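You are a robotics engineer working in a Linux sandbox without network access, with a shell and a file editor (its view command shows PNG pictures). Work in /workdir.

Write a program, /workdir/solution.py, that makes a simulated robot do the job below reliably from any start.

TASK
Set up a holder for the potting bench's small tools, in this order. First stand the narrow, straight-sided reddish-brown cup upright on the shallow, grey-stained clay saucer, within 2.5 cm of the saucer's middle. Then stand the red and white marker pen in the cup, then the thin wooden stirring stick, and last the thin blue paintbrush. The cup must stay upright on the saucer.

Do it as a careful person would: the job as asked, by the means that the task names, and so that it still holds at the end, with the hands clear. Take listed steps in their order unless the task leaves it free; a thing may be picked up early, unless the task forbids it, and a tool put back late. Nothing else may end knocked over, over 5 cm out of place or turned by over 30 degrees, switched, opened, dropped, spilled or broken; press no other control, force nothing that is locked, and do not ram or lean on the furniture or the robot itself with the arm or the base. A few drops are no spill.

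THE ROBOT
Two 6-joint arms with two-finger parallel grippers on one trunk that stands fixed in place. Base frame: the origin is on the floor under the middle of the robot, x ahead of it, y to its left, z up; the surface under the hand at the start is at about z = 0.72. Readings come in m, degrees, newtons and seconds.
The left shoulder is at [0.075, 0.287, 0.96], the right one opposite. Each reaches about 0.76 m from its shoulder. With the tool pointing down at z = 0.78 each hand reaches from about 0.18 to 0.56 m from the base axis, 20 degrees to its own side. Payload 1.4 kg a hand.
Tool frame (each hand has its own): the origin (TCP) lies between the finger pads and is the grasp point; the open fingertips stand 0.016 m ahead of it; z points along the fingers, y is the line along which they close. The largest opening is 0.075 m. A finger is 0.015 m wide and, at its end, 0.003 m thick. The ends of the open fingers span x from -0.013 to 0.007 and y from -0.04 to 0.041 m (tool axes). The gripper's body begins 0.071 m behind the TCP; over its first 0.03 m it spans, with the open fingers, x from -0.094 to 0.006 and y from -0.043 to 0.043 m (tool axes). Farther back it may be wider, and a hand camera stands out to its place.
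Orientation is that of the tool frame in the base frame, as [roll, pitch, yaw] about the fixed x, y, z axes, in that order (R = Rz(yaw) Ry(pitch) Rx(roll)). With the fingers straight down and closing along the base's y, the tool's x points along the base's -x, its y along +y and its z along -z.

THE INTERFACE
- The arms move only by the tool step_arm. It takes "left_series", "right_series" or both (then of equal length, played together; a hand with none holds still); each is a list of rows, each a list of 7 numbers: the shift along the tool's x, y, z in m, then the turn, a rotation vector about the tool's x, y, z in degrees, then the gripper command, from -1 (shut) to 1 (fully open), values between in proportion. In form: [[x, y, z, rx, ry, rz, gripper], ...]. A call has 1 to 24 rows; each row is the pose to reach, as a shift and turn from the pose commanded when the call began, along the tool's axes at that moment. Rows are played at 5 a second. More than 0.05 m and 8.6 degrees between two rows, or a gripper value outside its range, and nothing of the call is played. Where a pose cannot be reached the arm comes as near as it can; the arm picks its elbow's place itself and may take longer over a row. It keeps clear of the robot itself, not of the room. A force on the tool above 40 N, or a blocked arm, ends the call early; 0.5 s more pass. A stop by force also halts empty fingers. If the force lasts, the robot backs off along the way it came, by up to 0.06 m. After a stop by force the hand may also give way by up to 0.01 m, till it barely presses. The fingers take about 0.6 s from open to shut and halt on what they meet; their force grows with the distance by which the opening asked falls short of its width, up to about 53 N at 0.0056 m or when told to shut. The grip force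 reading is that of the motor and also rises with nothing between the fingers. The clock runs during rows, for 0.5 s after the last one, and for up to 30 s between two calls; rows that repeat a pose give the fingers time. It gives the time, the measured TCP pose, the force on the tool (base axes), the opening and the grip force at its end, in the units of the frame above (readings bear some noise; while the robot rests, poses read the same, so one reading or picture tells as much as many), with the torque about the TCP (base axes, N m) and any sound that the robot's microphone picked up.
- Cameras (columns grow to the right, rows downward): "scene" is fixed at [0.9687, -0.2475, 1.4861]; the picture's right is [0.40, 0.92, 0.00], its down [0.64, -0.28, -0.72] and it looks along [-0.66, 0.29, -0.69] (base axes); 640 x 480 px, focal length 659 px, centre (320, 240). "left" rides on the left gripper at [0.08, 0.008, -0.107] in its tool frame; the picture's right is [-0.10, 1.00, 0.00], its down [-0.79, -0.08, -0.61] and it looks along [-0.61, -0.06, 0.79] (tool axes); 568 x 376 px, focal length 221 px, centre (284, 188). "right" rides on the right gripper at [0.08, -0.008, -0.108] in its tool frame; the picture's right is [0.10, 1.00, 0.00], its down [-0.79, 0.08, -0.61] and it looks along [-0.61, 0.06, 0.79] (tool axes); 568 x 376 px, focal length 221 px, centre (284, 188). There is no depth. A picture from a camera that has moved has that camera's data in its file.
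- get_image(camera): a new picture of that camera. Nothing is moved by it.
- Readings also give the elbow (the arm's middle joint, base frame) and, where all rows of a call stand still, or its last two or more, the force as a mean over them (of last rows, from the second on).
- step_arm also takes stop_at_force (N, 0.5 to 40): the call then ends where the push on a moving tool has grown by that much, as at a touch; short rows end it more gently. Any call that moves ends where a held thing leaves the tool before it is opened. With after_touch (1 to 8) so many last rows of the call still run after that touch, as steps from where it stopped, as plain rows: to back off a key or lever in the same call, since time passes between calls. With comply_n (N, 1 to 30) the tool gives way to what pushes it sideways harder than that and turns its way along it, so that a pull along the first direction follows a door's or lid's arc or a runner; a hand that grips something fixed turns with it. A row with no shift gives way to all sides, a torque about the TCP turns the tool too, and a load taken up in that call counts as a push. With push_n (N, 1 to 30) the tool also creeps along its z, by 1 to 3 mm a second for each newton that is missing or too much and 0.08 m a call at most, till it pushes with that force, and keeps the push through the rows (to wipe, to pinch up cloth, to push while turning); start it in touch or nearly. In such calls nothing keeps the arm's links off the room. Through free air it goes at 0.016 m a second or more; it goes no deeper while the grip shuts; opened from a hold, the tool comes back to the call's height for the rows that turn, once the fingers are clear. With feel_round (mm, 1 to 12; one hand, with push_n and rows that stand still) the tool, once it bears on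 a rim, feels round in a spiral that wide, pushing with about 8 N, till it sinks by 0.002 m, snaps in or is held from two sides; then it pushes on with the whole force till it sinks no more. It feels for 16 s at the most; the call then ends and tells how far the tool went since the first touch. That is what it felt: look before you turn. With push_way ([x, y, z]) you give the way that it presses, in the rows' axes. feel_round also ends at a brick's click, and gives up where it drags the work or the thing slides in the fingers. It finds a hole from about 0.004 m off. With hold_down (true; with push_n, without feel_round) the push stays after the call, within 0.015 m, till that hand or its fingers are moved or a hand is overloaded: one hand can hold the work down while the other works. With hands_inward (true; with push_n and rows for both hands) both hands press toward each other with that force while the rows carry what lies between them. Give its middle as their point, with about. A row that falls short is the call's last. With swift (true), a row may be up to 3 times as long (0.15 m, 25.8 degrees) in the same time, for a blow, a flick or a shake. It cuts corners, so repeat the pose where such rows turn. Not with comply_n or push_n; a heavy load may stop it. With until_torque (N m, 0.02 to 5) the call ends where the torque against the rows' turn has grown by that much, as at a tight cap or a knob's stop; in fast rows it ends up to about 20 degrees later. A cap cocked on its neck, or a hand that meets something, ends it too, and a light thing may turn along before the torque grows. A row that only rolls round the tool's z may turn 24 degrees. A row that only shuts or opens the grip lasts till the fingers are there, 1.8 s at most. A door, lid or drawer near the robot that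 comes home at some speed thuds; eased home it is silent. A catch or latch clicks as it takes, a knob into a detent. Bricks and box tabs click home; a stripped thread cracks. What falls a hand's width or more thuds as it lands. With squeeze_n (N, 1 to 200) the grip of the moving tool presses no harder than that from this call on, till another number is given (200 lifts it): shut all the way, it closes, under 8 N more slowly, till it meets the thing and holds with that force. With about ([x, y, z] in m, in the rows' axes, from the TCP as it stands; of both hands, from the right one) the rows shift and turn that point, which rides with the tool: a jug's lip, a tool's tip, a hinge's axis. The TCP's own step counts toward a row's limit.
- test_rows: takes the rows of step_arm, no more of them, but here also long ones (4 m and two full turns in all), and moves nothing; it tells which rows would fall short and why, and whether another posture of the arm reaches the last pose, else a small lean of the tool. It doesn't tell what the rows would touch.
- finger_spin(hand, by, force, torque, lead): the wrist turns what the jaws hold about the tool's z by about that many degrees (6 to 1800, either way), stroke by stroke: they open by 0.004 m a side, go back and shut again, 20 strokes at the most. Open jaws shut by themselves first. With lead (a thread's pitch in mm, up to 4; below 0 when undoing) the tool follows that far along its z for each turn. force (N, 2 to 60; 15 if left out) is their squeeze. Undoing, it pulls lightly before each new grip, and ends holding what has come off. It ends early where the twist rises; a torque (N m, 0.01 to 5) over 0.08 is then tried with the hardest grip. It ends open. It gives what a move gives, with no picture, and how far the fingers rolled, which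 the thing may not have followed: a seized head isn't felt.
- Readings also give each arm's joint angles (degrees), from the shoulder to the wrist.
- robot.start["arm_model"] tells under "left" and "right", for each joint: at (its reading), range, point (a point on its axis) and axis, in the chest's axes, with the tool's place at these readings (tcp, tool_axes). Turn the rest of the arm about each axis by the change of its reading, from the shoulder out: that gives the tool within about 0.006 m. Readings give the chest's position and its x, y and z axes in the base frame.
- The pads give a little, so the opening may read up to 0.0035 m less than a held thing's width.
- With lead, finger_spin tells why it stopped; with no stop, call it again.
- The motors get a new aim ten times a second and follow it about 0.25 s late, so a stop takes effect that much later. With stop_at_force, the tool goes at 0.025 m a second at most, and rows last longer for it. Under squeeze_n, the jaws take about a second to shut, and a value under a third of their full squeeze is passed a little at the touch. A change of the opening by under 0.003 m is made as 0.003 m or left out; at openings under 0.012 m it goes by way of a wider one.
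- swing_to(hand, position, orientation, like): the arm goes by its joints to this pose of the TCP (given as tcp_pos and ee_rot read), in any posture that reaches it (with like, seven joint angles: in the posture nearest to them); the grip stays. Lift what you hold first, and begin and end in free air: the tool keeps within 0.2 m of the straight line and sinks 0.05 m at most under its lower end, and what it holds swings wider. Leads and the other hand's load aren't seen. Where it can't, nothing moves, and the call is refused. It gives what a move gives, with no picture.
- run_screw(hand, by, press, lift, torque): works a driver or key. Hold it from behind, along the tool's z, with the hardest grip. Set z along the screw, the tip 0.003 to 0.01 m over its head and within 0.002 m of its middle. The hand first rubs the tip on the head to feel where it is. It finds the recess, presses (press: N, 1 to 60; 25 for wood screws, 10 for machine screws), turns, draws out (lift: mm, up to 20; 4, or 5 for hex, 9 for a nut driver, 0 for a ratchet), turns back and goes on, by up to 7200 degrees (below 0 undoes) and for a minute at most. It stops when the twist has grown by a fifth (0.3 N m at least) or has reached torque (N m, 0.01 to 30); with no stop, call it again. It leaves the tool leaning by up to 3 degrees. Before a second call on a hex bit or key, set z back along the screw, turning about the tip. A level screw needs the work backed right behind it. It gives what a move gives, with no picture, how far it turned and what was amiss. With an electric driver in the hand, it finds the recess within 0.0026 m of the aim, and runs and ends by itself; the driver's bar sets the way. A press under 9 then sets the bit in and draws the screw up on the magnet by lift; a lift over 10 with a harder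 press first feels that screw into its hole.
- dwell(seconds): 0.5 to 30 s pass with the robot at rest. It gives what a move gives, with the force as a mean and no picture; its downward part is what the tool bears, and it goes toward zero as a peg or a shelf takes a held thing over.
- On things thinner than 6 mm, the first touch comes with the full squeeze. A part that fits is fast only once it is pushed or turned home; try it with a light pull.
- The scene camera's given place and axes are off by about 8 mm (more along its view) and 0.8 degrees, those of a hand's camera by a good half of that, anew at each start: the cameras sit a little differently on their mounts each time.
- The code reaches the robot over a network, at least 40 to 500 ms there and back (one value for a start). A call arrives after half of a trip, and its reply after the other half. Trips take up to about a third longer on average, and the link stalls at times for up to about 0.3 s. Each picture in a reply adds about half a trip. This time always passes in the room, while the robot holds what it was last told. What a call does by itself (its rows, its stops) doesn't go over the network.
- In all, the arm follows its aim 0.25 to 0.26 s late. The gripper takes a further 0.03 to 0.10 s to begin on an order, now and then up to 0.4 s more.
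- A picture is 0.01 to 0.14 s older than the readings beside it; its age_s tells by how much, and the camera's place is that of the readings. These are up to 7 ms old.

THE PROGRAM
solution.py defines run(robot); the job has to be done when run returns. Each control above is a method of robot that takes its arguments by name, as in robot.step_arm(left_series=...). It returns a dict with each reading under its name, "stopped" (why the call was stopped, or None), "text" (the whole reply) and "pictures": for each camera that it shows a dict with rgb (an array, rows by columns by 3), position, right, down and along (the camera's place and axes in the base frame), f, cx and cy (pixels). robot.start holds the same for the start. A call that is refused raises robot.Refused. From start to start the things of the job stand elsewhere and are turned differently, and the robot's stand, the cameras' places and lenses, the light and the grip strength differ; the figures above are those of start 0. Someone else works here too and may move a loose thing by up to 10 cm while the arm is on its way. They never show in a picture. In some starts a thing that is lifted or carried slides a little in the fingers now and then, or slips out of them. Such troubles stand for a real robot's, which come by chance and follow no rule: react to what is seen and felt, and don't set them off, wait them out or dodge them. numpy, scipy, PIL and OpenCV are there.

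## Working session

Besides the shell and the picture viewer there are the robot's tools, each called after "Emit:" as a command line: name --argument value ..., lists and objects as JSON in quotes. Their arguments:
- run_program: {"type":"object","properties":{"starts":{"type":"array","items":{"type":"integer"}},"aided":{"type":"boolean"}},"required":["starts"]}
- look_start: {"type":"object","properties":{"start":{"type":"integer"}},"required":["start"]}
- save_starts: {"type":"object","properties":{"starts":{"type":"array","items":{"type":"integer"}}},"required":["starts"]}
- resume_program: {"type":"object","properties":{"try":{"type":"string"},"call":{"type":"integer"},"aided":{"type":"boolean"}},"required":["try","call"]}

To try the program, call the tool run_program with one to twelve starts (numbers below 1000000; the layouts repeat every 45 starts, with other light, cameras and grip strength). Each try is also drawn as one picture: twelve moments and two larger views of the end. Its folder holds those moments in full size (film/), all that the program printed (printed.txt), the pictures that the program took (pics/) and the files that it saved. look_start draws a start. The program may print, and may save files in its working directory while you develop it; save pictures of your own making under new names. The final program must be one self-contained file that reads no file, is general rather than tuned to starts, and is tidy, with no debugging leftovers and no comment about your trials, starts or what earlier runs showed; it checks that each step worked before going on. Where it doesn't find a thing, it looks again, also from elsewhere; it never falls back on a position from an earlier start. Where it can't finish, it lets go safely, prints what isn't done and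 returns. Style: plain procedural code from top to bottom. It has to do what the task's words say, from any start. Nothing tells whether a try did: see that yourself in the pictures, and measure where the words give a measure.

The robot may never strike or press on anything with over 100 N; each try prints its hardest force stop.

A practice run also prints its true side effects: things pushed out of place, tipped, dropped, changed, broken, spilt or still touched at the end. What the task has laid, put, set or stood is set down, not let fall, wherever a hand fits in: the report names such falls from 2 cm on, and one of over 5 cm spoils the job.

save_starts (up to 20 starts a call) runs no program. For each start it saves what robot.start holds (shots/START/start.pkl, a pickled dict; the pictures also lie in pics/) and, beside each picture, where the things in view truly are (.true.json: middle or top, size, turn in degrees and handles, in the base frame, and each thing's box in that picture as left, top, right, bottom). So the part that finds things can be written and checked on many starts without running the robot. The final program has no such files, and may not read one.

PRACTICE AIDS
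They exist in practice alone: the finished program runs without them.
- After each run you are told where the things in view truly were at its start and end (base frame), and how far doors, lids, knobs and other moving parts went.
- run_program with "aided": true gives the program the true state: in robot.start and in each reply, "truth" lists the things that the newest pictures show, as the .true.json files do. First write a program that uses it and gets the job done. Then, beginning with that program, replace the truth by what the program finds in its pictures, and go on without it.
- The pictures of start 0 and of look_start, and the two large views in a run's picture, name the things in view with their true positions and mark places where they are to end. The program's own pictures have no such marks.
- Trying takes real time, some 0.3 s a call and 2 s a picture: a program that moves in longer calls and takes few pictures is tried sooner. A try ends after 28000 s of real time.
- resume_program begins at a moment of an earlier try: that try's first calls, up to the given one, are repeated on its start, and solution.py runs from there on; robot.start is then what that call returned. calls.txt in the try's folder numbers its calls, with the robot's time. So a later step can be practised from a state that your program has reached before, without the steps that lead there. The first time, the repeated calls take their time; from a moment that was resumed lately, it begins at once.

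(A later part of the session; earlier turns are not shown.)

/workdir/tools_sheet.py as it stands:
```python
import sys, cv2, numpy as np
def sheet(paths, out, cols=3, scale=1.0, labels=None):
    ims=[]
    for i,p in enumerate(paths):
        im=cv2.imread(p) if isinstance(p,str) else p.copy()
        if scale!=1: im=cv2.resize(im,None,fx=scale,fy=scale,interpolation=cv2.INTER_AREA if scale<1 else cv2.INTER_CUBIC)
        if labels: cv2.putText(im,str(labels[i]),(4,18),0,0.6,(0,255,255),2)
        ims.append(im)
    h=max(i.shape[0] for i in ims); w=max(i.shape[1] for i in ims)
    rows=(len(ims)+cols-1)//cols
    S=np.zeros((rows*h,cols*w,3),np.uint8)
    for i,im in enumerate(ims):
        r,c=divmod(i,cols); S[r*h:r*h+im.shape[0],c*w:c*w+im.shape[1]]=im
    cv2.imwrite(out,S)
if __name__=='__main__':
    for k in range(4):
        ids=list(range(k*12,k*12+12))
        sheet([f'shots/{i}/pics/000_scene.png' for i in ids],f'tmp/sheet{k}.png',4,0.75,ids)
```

View /workdir/tmp/sheet0.png

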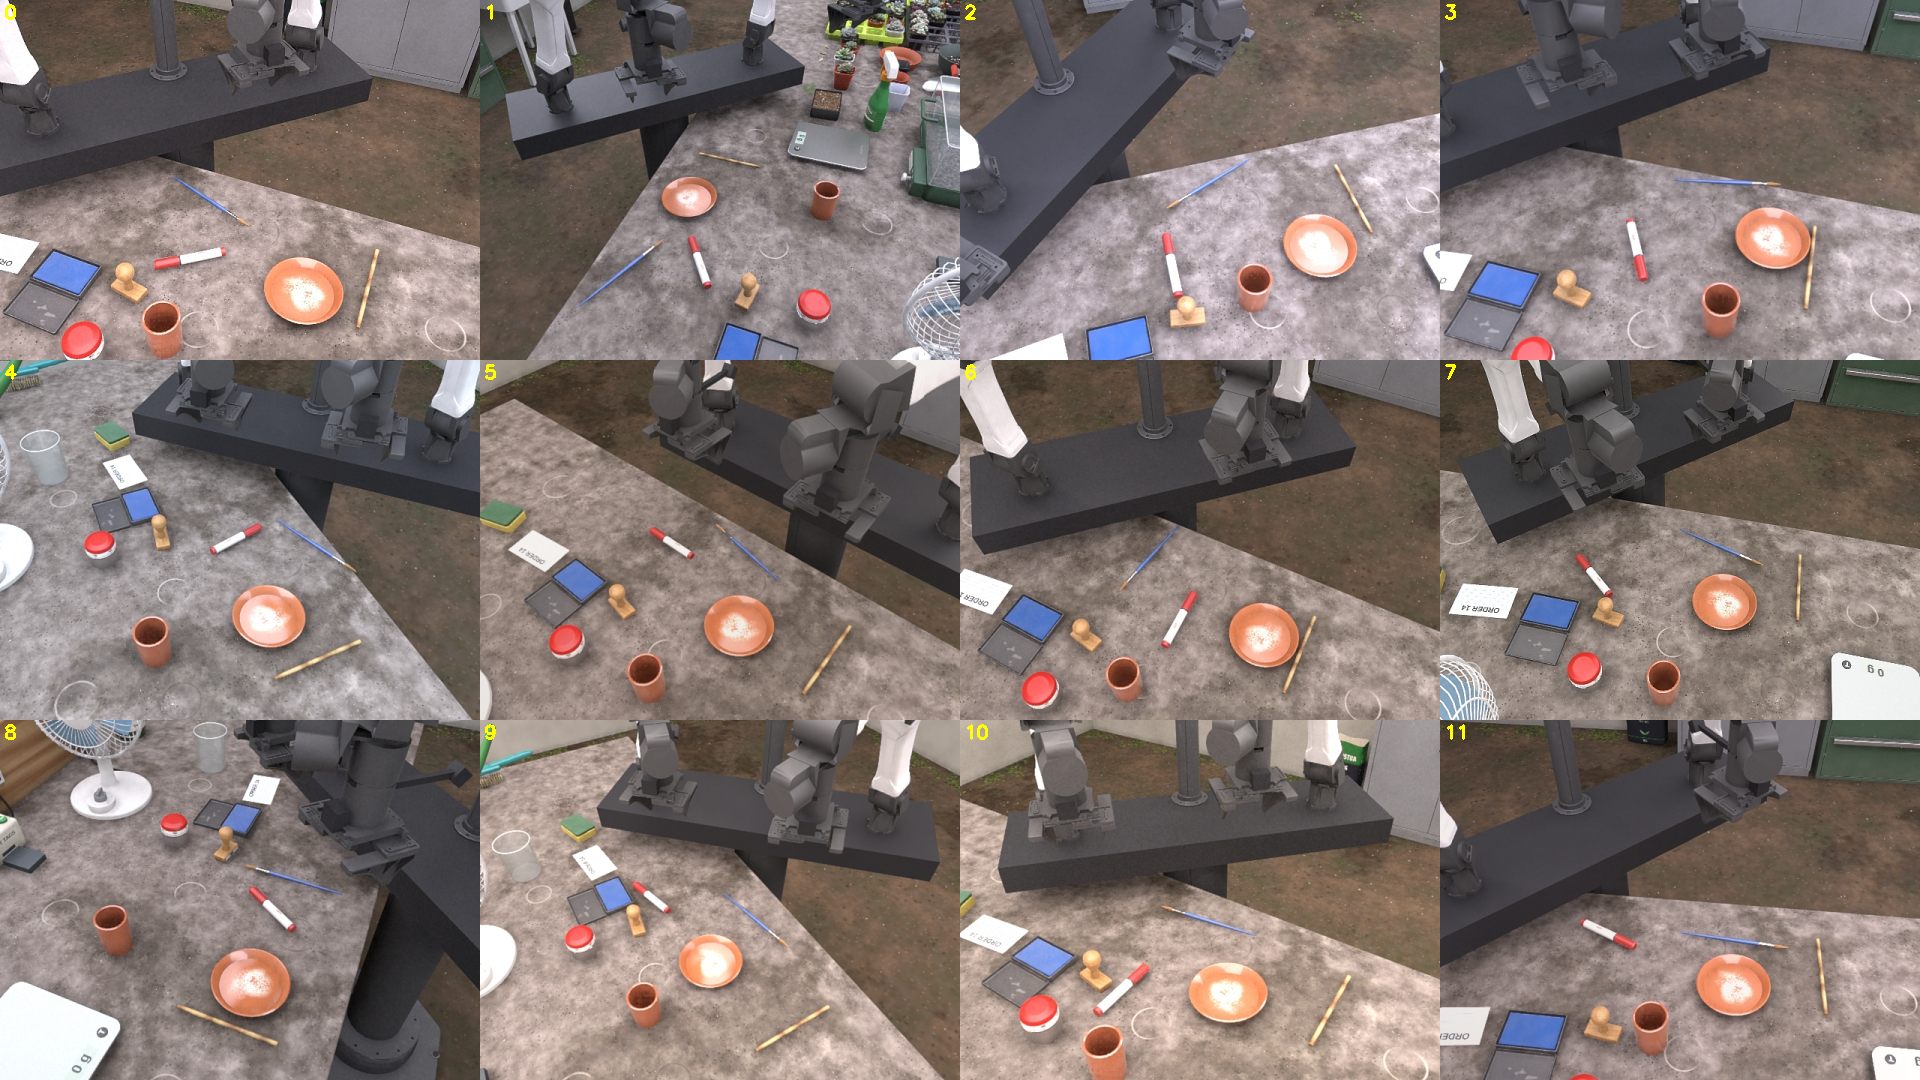

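View /workdir/tmp/sheet1.png

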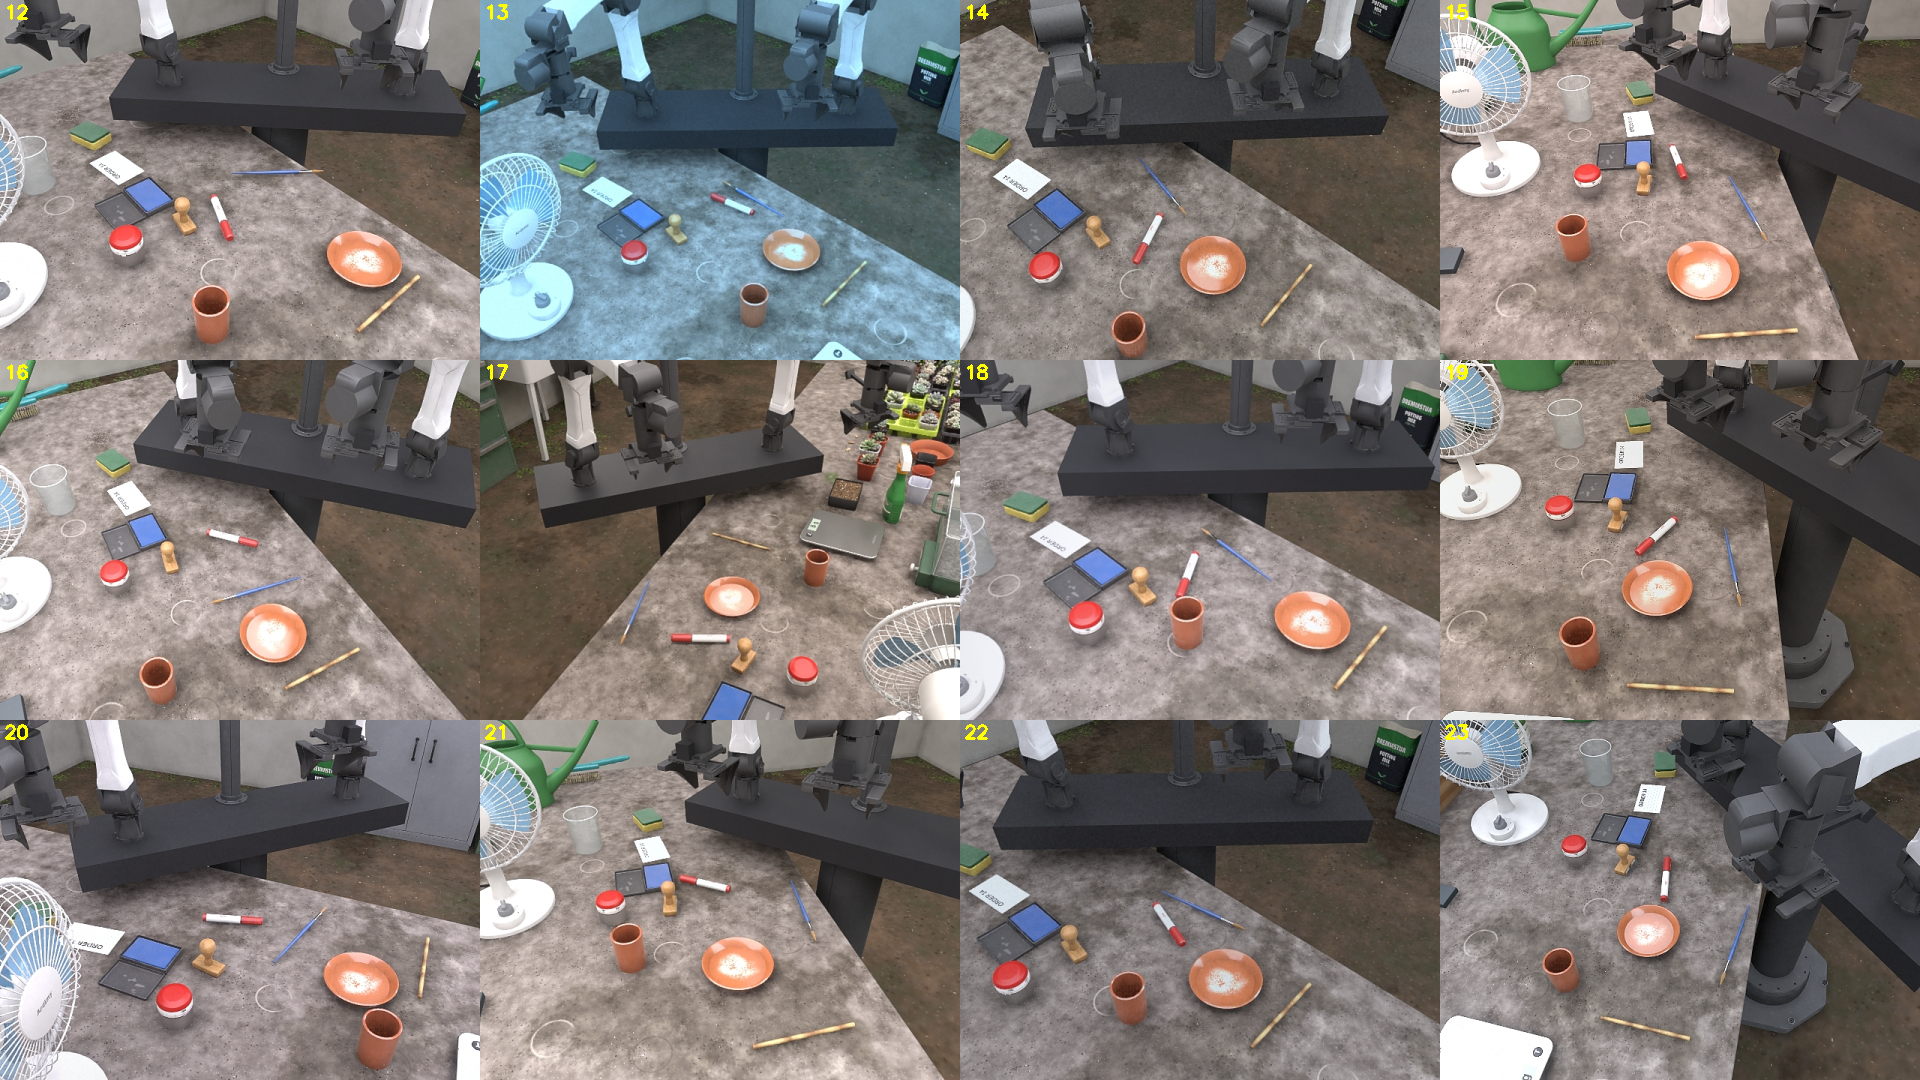

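View /workdir/tmp/sheet2.png

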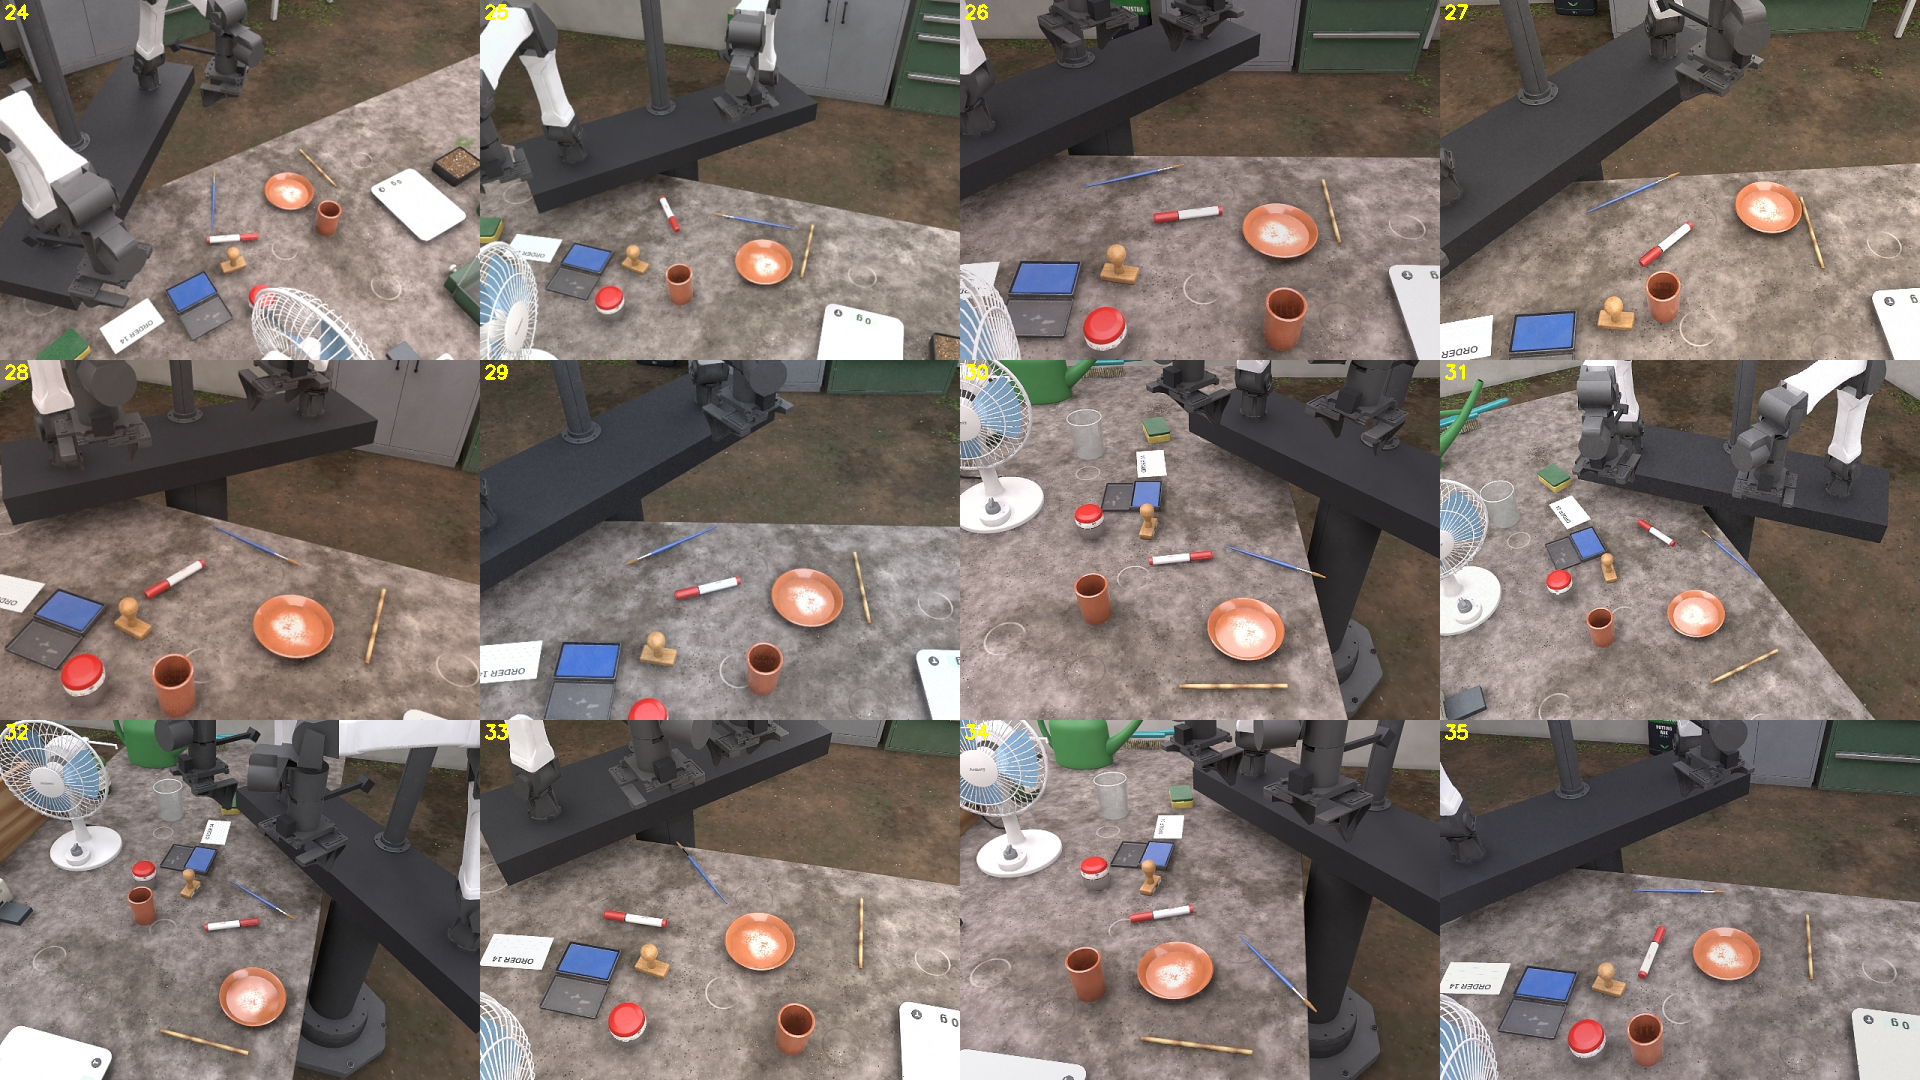

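View /workdir/tmp/sheet3.png

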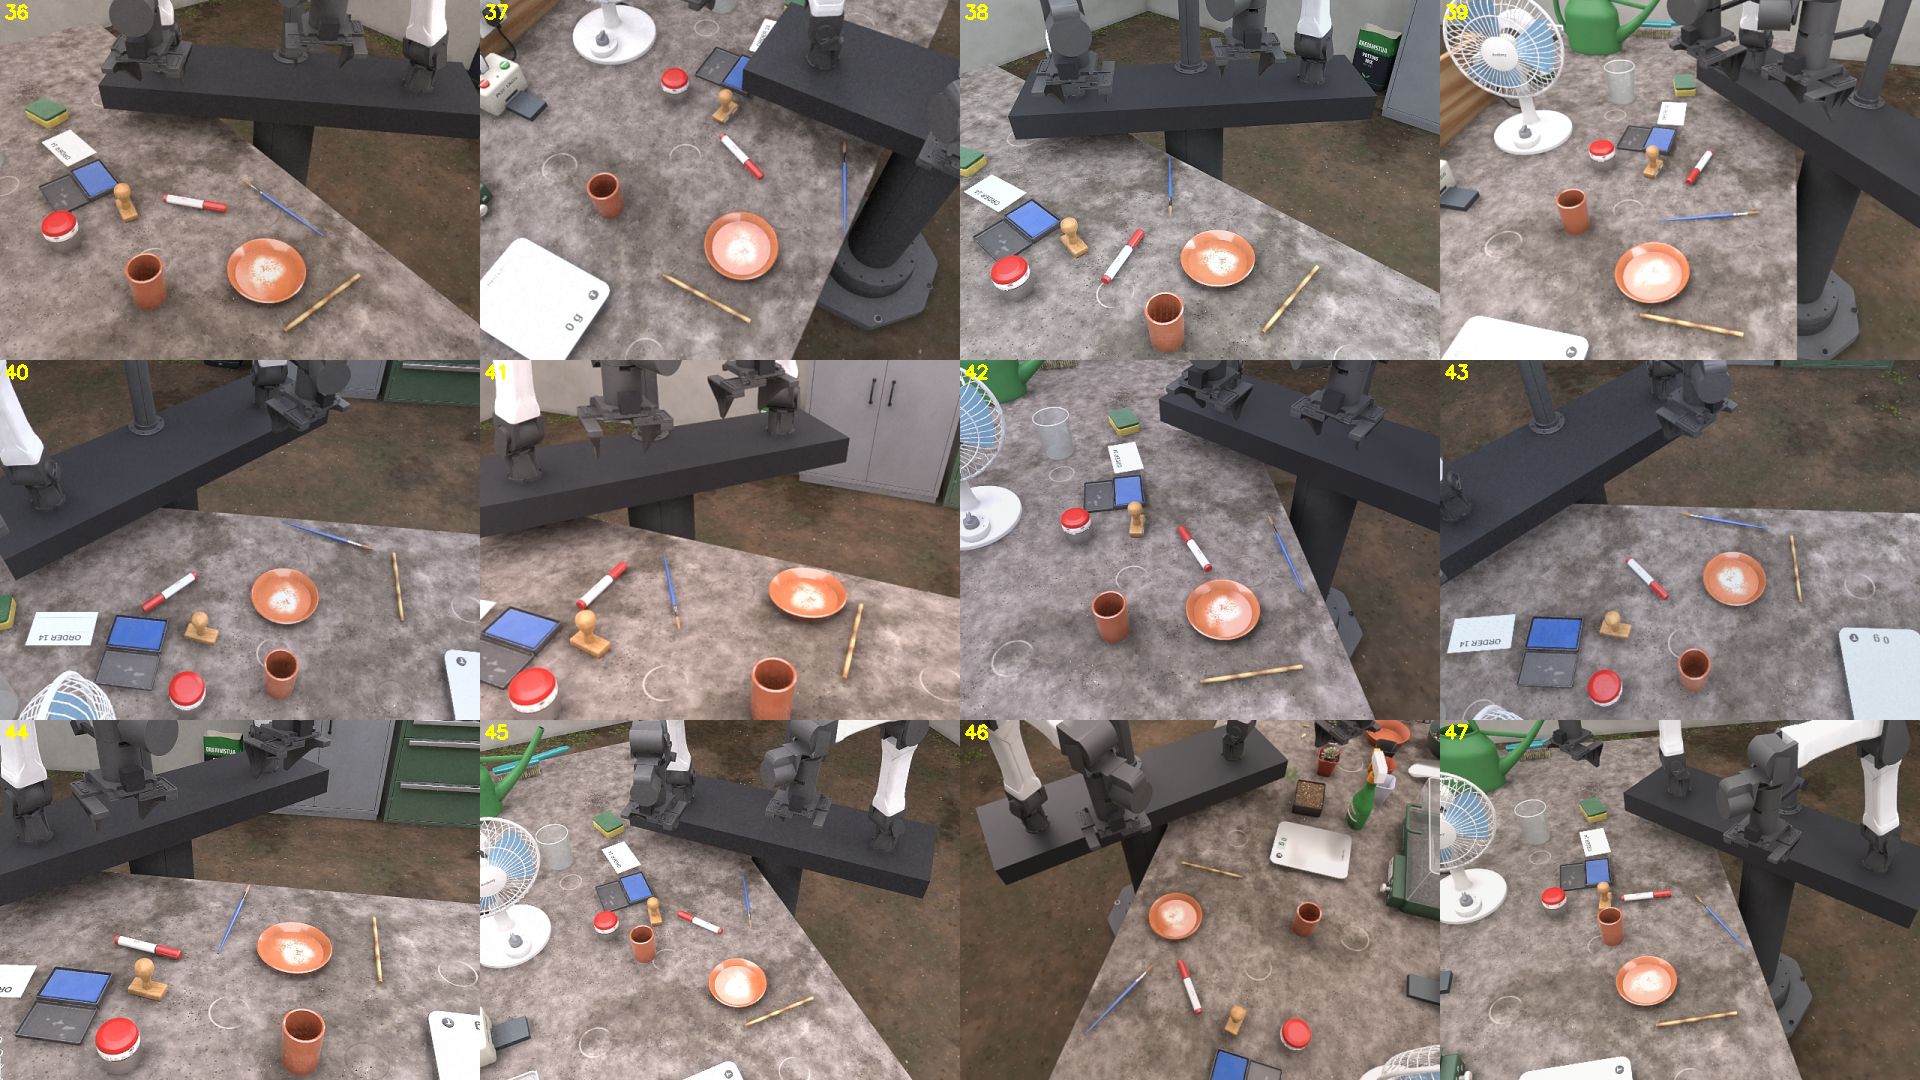

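```bash
cd /workdir; python3 - <<'E'
import json,pickle,collections
S=collections.defaultdict(set)
for i in range(60):
    for c in ['scene','left','right']:
        for t in json.load(open(f'shots/{i}/pics/000_{c}.true.json'))['things']:
            if 'size' in t: S[t['name']].add((tuple(t['size']),tuple(t['foot_top_z'])))
for k,v in S.items(): print(k,v)
for i in range(0,60,3):
    s=pickle.load(open(f'shots/{i}/start.pkl','rb'))
    print(i,s['left_tcp_pos'],s['left_ee_rot'],s['right_tcp_pos'],s['right_ee_rot'],s['pictures']['left']['f'],s['pictures']['right']['f'],s['chest position'])
E
python3 - <<'E'
import sys; sys.path.insert(0,'/workdir')
from tools_sheet import *
import os; os.chdir('/workdir')
ids=[0,1,13,37,22,30]
sheet([f'shots/{i}/pics/000_{c}.png' for i in ids for c in ['left','right']],'tmp/hand.png',3,1.0,[f'{i}{c}' for i in ids for c in 'LR'])
im=cv2.imread('shots/41/pics/000_scene.png')[230:480,100:560]
cv2.imwrite('tmp/z.png',cv2.resize(im,None,fx=3.5,fy=3.5,interpolation=cv2.INTER_CUBIC))
E
```

```text
stick cup {((0.06, 0.058, 0.08), (0.72, 0.8))}
clay saucer {((0.14, 0.136, 0.02), (0.72, 0.74))}
marker pen {((0.135, 0.02, 0.018), (0.72, 0.738))}
stirring stick {((0.008, 0.008, 0.181), (0.72, 0.728))}
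art brush {((0.225, 0.009, 0.01), (0.72, 0.73))}
mixing beaker {((0.092, 0.09, 0.11), (0.72, 0.83))}
index card {((0.127, 0.076, 0.002), (0.72, 0.722))}
ink pad {((0.11, 0.144, 0.016), (0.72, 0.736))}
rubber stamp {((0.062, 0.032, 0.078), (0.72, 0.798))}
kitchen timer {((0.062, 0.062, 0.034), (0.72, 0.754))}
desk fan {((0.268, 0.22, 0.399), (0.72, 1.119))}
plant mister {((0.099, 0.052, 0.225), (0.72, 0.945))}
sown seed pan {((0.12, 0.09, 0.04), (0.72, 0.76))}
bench scale {((0.17, 0.22, 0.018), (0.72, 0.738))}
potted many-leaved echeveria {((0.069, 0.069, 0.093), (0.72, 0.813))}
plant pot {((0.067, 0.067, 0.069), (0.72, 0.789)), ((0.07, 0.068, 0.066), (0.72, 0.786))}
potted star-shaped haworthia {((0.071, 0.07, 0.1), (0.72, 0.82))}
0 [0.2609, 0.078, 0.9915] [-179.7, -0.1, 179.9] [0.2453, -0.4824, 1.0142] [-179.4, -0.1, 179.9] 221.0 221.0 [0.0001, 0.0002, 0.96]
3 [0.2982, 0.152, 0.9926] [-179.5, 0.8, 179.9] [0.2598, -0.0843, 0.9907] [180.0, 0.1, -179.7] 221.0 221.0 [0.0, 0.0, 0.96]
6 [0.2634, 0.0725, 1.0172] [-180.0, 0.3, 179.8] [0.2381, -0.4885, 0.9904] [-179.4, -0.2, 179.8] 221.0 221.0 [-0.0001, -0.0001, 0.9602]
9 [0.3136, 0.1183, 0.9924] [-179.9, 0.7, 179.8] [0.2867, -0.1715, 0.9911] [-179.8, 0.2, -179.9] 221.0 221.0 [-0.0001, -0.0001, 0.96]
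12 [0.294, 0.1547, 0.9915] [-179.8, -0.2, 179.8] [0.2651, -0.4577, 1.0119] [-179.3, -0.1, 179.8] 221.0 221.0 [0.0, -0.0001, 0.9599]
15 [0.2603, 0.0773, 0.9918] [-179.5, -0.2, 179.7] [0.3155, -0.2352, 0.9909] [-179.8, -0.5, -180.0] 221.0 221.0 [0.0, 0.0, 0.9598]
18 [0.2594, 0.0835, 0.992] [-179.6, 0.0, 179.9] [0.2491, -0.4741, 1.0302] [-179.2, -0.2, 179.8] 221.0 221.0 [-0.0001, 0.0, 0.9598]
21 [0.2721, 0.0251, 0.9922] [-180.0, 0.4, 179.9] [0.3057, -0.2489, 0.9913] [179.6, 0.1, -180.0] 221.0 221.0 [0.0, 0.0, 0.9599]
24 [0.3041, 0.1351, 0.9922] [-179.4, 0.0, 179.9] [0.2695, -0.4501, 0.9894] [-179.4, -0.1, 179.7] 221.0 221.0 [0.0001, 0.0, 0.96]
27 [0.3116, 0.1168, 0.9922] [-179.5, 0.0, 179.9] [0.2629, -0.465, 0.9901] [-179.3, -0.1, 179.8] 221.0 221.0 [-0.0002, -0.0001, 0.9601]
30 [0.2577, 0.0888, 1.0202] [179.2, -0.4, 179.8] [0.3328, -0.2136, 0.9913] [-179.7, 0.2, -180.0] 221.0 221.0 [-0.0002, -0.0001, 0.96]
33 [0.2697, 0.0482, 0.9917] [179.9, 0.5, 179.8] [0.2964, -0.1499, 0.9913] [179.7, -0.3, -179.7] 221.0 221.0 [-0.0, -0.0, 0.96]
36 [0.2699, 0.0478, 1.0168] [-179.9, 0.6, 179.8] [0.3273, -0.2202, 0.9916] [179.4, 0.2, 179.9] 221.0 221.0 [-0.0001, -0.0, 0.9601]
39 [0.2591, 0.0876, 0.9913] [180.0, 0.3, 179.9] [0.3157, -0.1072, 0.9921] [179.3, 0.3, 180.0] 221.0 221.0 [-0.0001, 0.0, 0.96]
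42 [0.2582, 0.0846, 0.991] [179.7, -0.7, -179.9] [0.2964, -0.1509, 0.9918] [179.4, 0.0, -179.8] 221.0 221.0 [-0.0, 0.0, 0.9598]
45 [0.2538, 0.1011, 1.0277] [-179.8, -0.2, -179.9] [0.3242, -0.2265, 0.9913] [-179.8, 0.2, 179.8] 221.0 221.0 [-0.0001, 0.0, 0.9599]
48 [0.3289, 0.2189, 0.9924] [-179.3, 0.7, 180.0] [0.2871, -0.4278, 0.9885] [-179.3, 0.1, 179.7] 221.0 221.0 [-0.0001, 0.0, 0.9601]
51 [0.2657, 0.0579, 0.9925] [-179.5, 0.0, 179.8] [0.2383, -0.4882, 0.9899] [-179.5, -0.1, 179.8] 221.0 221.0 [-0.0001, 0.0, 0.96]
54 [0.2619, 0.0782, 0.9919] [-179.6, 0.4, 179.8] [0.3031, -0.1379, 0.9912] [179.9, 0.0, -179.9] 221.0 221.0 [0.0, -0.0, 0.9601]
57 [0.3057, 0.1286, 0.9917] [-179.7, -0.2, 179.8] [0.3071, -0.1257, 0.9914] [179.7, -0.2, -179.8] 221.0 221.0 [-0.0003, -0.0, 0.9601]
```

View /workdir/tmp/hand.png

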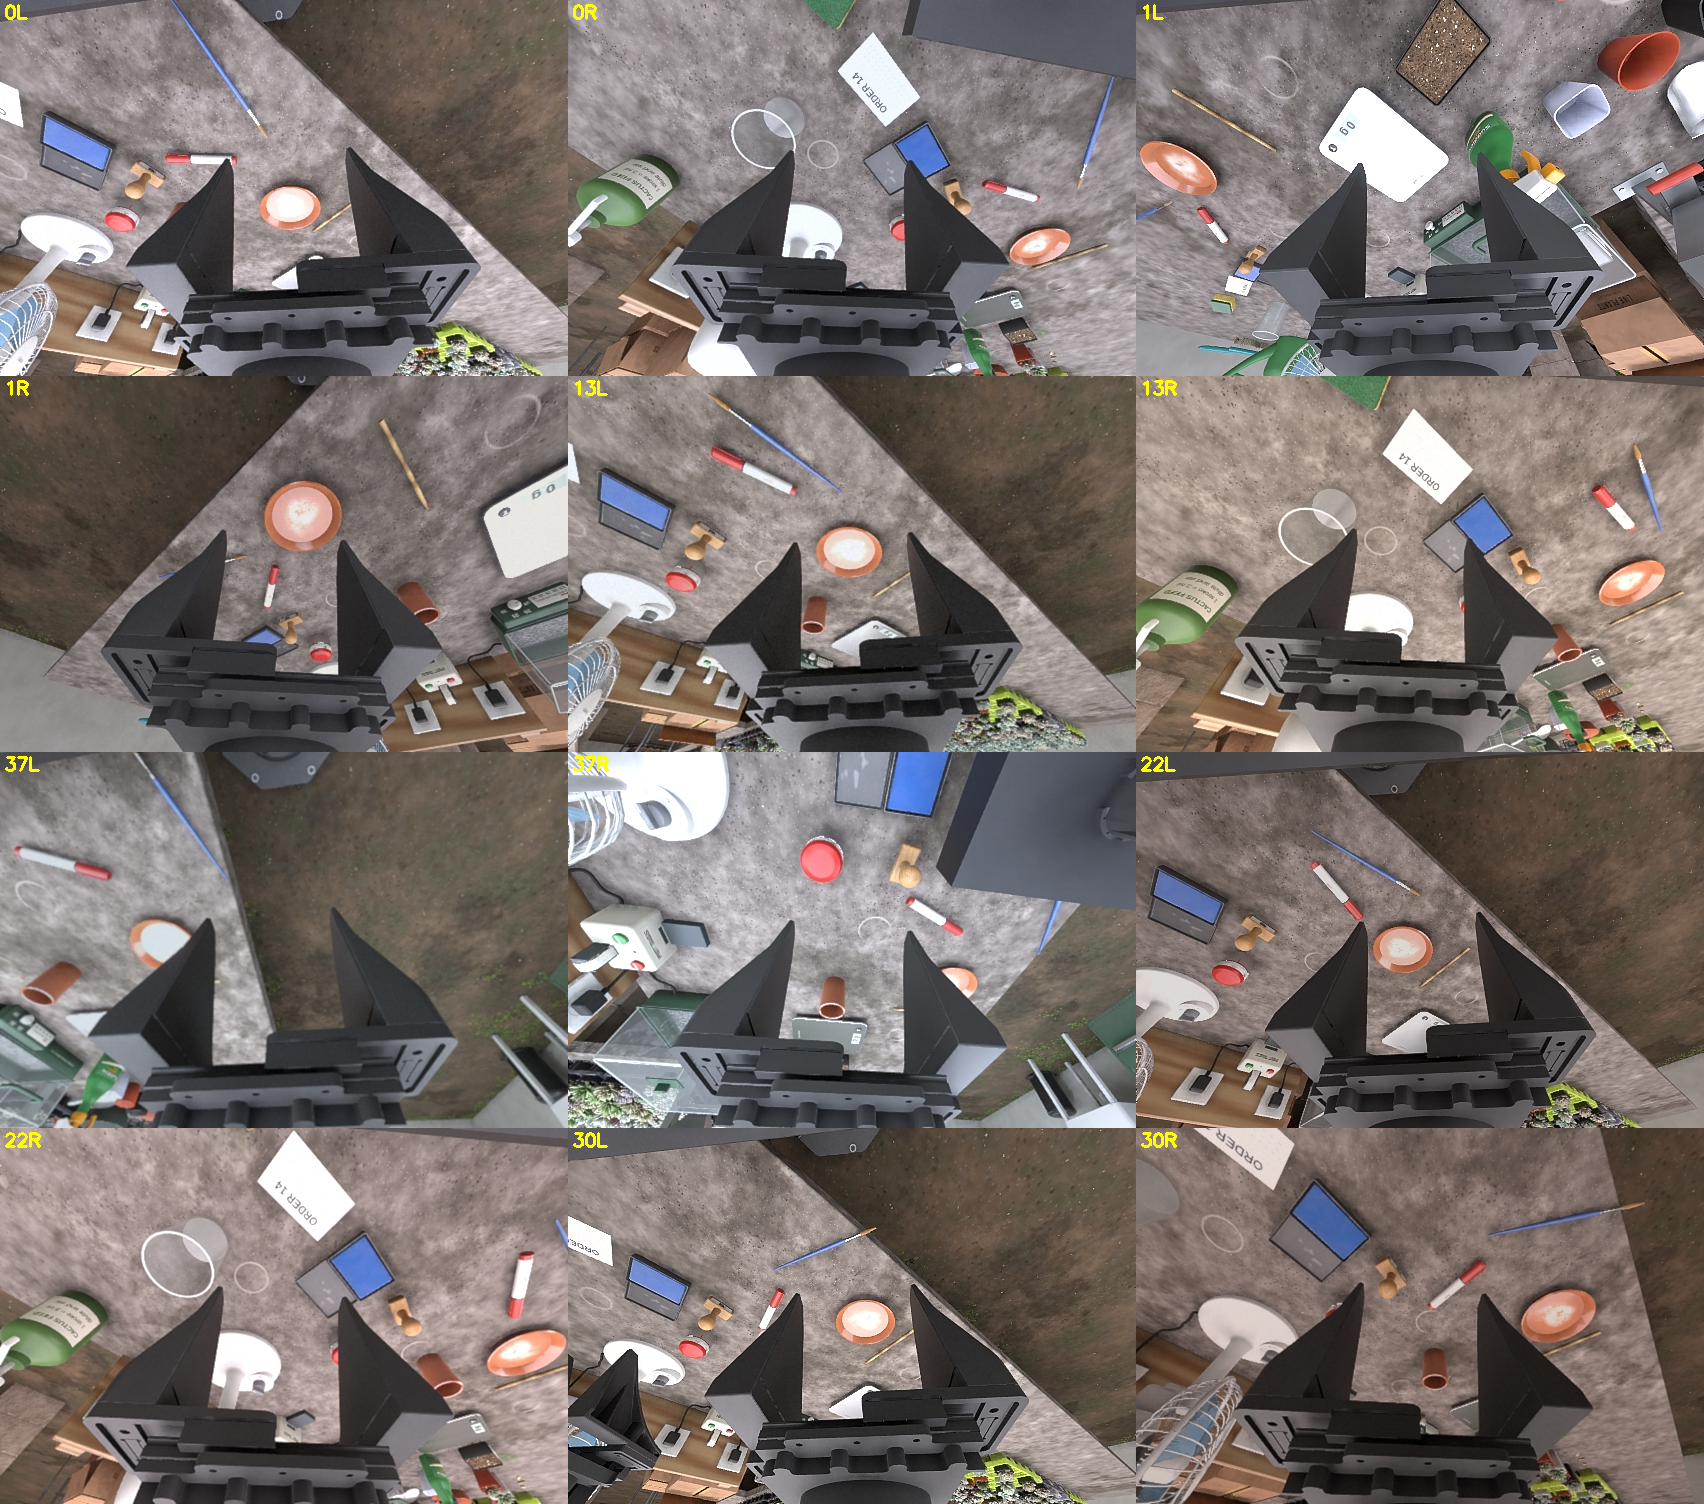

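View /workdir/tmp/z.png

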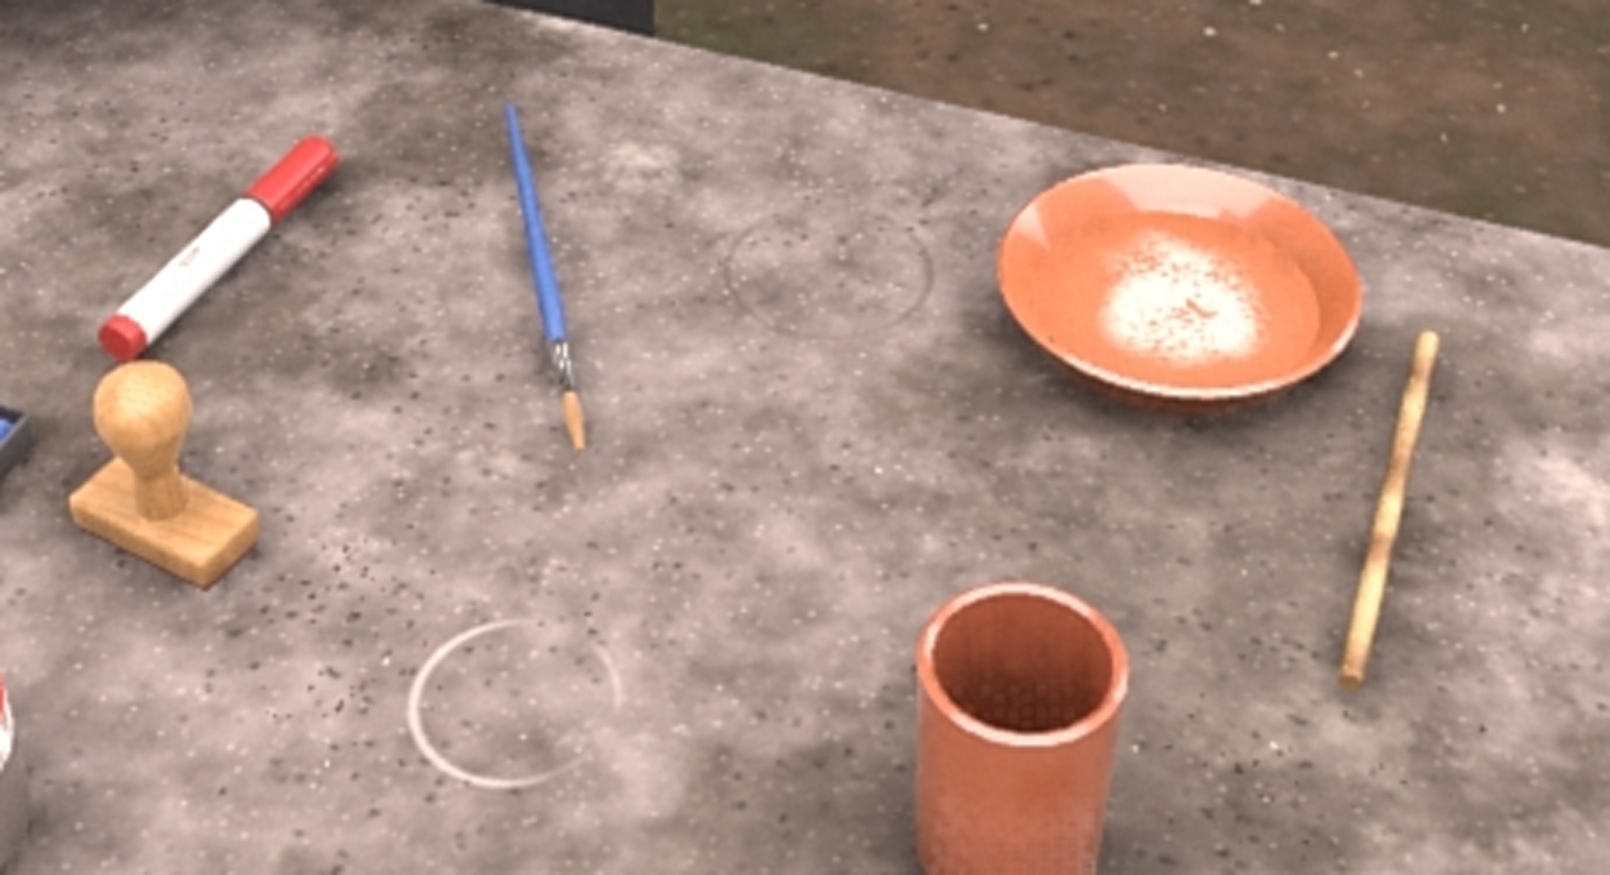

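```bash
cd /workdir; cat > solution.py <<'E'
import numpy as np, pickle, time
def run(robot):
    print([a for a in dir(robot) if not a.startswith('_')])
    t=time.time()
    r=robot.step_arm(left_series=[[0,0,0,0,0,0,1]]*2)
    print(time.time()-t); print(r['text']); print(r.keys(), type(r['pictures']), list(r['pictures'].keys()))
    t=time.time()
    r=robot.step_arm(left_series=[[0,0,0.02*(i+1),0,0,0,1] for i in range(4)])
    print(time.time()-t); print(r['text']); print(list(r['pictures'].keys()))
    t=time.time()
    r=robot.test_rows(left_series=[[-0.1*(i+1),0,0,0,0,0,1] for i in range(5)])
    print(time.time()-t); print(r)
    t=time.time()
    r=robot.get_image(camera='left')
    print(time.time()-t); print(r['text'], r.keys())
    t=time.time()
    r=robot.swing_to(hand='left',position=[0.35,0.1,0.9],orientation=[180,0,180])
    print(time.time()-t); print(r['text'], r.keys())
    t=time.time()
    r=robot.dwell(seconds=1)
    print(time.time()-t); print(r['text'], r.keys())
    t=time.time()
    r=robot.step_arm(left_series=[[0,0,0,0,0,0,-1]],right_series=[[0,0,0,0,0,0,-1]])
    print(time.time()-t); print(r['text']); print(list(r['pictures'].keys()))
    t=time.time()
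    r=robot.get_image(camera='scene')
    print(time.time()-t); print(r['text'], r.keys(), r.get('truth'))
E
```

```text
(no output)
```

Emit:
run_program --starts '[0]' --aided true

```text
start 0: the program ran to its end; ended at 9 s after 8 calls; force stops 0; side effects: none; picture: runs/004_start0/film.png
truly, at the start (base frame, m): stick cup middle [0.54, -0.199, 0.76], turned -60.0 degrees; clay saucer middle [0.546, 0.054, 0.73], turned 152.0 degrees; marker pen middle [0.396, -0.107, 0.729], turned -98.0 degrees; stirring stick middle [0.579, 0.17, 0.724], turned -135.0 degrees; art brush middle [0.264, -0.019, 0.725], turned 25.0 degrees; mixing beaker middle [0.318, -0.601, 0.775], turned -135.0 degrees; index card middle [0.233, -0.438, 0.721], turned -128.0 degrees; sponge middle [0.12, -0.544, 0.736]; ink pad middle [0.368, -0.353, 0.728], turned -135.0 degrees; desk fan vanes middle [0.634, -0.527, 0.985], turned to 0.0 degrees (shut 0.0, open 180.0); dial middle [0.513, -0.322, 0.768], turned to 0.0 degrees (shut 0.0, open 355.0); rubber stamp middle [0.421, -0.23, 0.759], turned -144.0 degrees; kitchen timer middle [0.513, -0.322, 0.737], turned -135.0 degrees; desk fan middle [0.613, -0.563, 0.919], turned 149.0 degrees
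truly, at the end (base frame, m): stick cup middle [0.54, -0.199, 0.76], turned -60.0 degrees; clay saucer middle [0.546, 0.054, 0.73], turned 152.0 degrees; marker pen middle [0.396, -0.107, 0.729], turned -98.0 degrees; stirring stick middle [0.579, 0.17, 0.724], turned -135.0 degrees; art brush middle [0.264, -0.019, 0.725], turned 25.0 degrees; mixing beaker middle [0.318, -0.601, 0.775], turned -135.0 degrees; index card middle [0.233, -0.438, 0.721], turned -128.0 degrees; sponge middle [0.12, -0.544, 0.736]; ink pad middle [0.368, -0.353, 0.728], turned -135.0 degrees; rubber stamp middle [0.421, -0.23, 0.759], turned -144.0 degrees; desk fan vanes middle [0.634, -0.527, 0.985], turned to 0.0 degrees (shut 0.0, open 180.0); dial middle [0.513, -0.322, 0.768], turned to 0.0 degrees (shut 0.0, open 355.0); kitchen timer middle [0.513, -0.322, 0.737], turned -135.0 degrees; desk fan middle [0.613, -0.563, 0.919], turned 149.0 degrees
truly, parts that move: desk fan vanes turns from 0 (shut) to 180 (open) degrees: 0 at the start, 0 to 0 on the way, 0 at the end; dial turns from 0 (shut) to 355 (open) degrees: 0 at the start, 0 to 0 on the way, 0 at the end
092, -0.3262, 1.223]
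left joints allow a turn about the tool's z of: [150.0, -90.0]
right joints allow a turn about the tool's z of: [170.0, -80.0]
chest position: [0.0001, 0.0002, 0.96]
chest axes: [[1.0, 0.0, 0.0], [0.0, 1.0, 0.0], [0.0, 0.0, 1.0]]
[]
1.007418155670166
taken dict_keys(['stopped', 'text', 'taken', 'truth', 'pictures']) [{'name': 'stick cup', 'centre': [0.54, -0.199, 0.76], 'size': [0.06, 0.058, 0.08], 'yaw': -60.0, 'tilt': 0, 'foot_top_z': [0.72, 0.8]}, {'name': 'clay saucer', 'centre': [0.546, 0.054, 0.73], 'size': [0.14, 0.136, 0.02], 'yaw': 152.0, 'tilt': 0, 'foot_top_z': [0.72, 0.74]}, {'name': 'marker pen', 'centre': [0.396, -0.107, 0.729], 'size': [0.135, 0.02, 0.018], 'yaw': -98.0, 'tilt': 0, 'foot_top_z': [0.72, 0.738]}, {'name': 'stirring stick', 'centre': [0.579, 0.17, 0.724], 'size': [0.008, 0.008, 0.181], 'yaw': -135.0, 'tilt': 90, 'foot_top_z': [0.72, 0.728]}, {'name': 'art brush', 'centre': [0.264, -0.019, 0.725], 'size': [0.225, 0.009, 0.01], 'yaw': 25.0, 'tilt': 0, 'foot_top_z': [0.72, 0.73]}, {'name': 'mixing beaker', 'centre': [0.318, -0.601, 0.775], 'size': [0.092, 0.09, 0.11], 'yaw': -135.0, 'tilt': 0, 'foot_top_z': [0.72, 0.83]}, {'name': 'index card', 'centre': [0.233, -0.438, 0.721], 'size': [0.127, 0.076, 0.002], 'yaw': -128.0, 'tilt': 0, 'foot_top_z': [0.72, 0.722]}, {'name': 'sponge', 'centre': [0.12, -0.544, 0.736], 'corners': [[0.126, -0.598, 0.723], [0.168, -0.519, 0.723], [0.115, -0.491, 0.737], [0.073, -0.57, 0.749]], 'top_z': 0.752}, {'name': 'ink pad', 'centre': [0.368, -0.353, 0.728], 'size': [0.11, 0.144, 0.016], 'yaw': -135.0, 'tilt': 0, 'foot_top_z': [0.72, 0.736]}, {'name': 'rubber stamp', 'centre': [0.421, -0.23, 0.759], 'size': [0.062, 0.032, 0.078], 'yaw': -144.0, 'tilt': 0, 'foot_top_z': [0.72, 0.798], 'handles': [[0.421, -0.23, 0.781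]]}, {'name': 'desk fan vanes', 'centre': [0.634, -0.527, 0.985], 'moves': 'turns', 'axis': [-0.51, -0.86, 0.0], 'pivot': [0.62, -0.55, 0.985], 'now': 0.0, 'shut_open': [0.0, 180.0]}, {'name': 'dial', 'centre': [0.513, -0.322, 0.768], 'moves': 'turns', 'axis': [0.0, 0.0, -1.0], 'pivot': [0.513, -0.322, 0.759], 'now': 0.0, 'shut_open': [0.0, 355.0]}, {'name': 'kitchen timer', 'centre': [0.513, -0.322, 0.737], 'size': [0.062, 0.062, 0.034], 'yaw': -135.0, 'tilt': 0, 'foot_top_z': [0.72, 0.754]}, {'name': 'desk fan', 'centre': [0.613, -0.563, 0.919], 'size': [0.268, 0.22, 0.399], 'yaw': 149.0, 'tilt': 0, 'foot_top_z': [0.72, 1.119], 'handles': [[0.615, -0.558, 0.857]]}]
```

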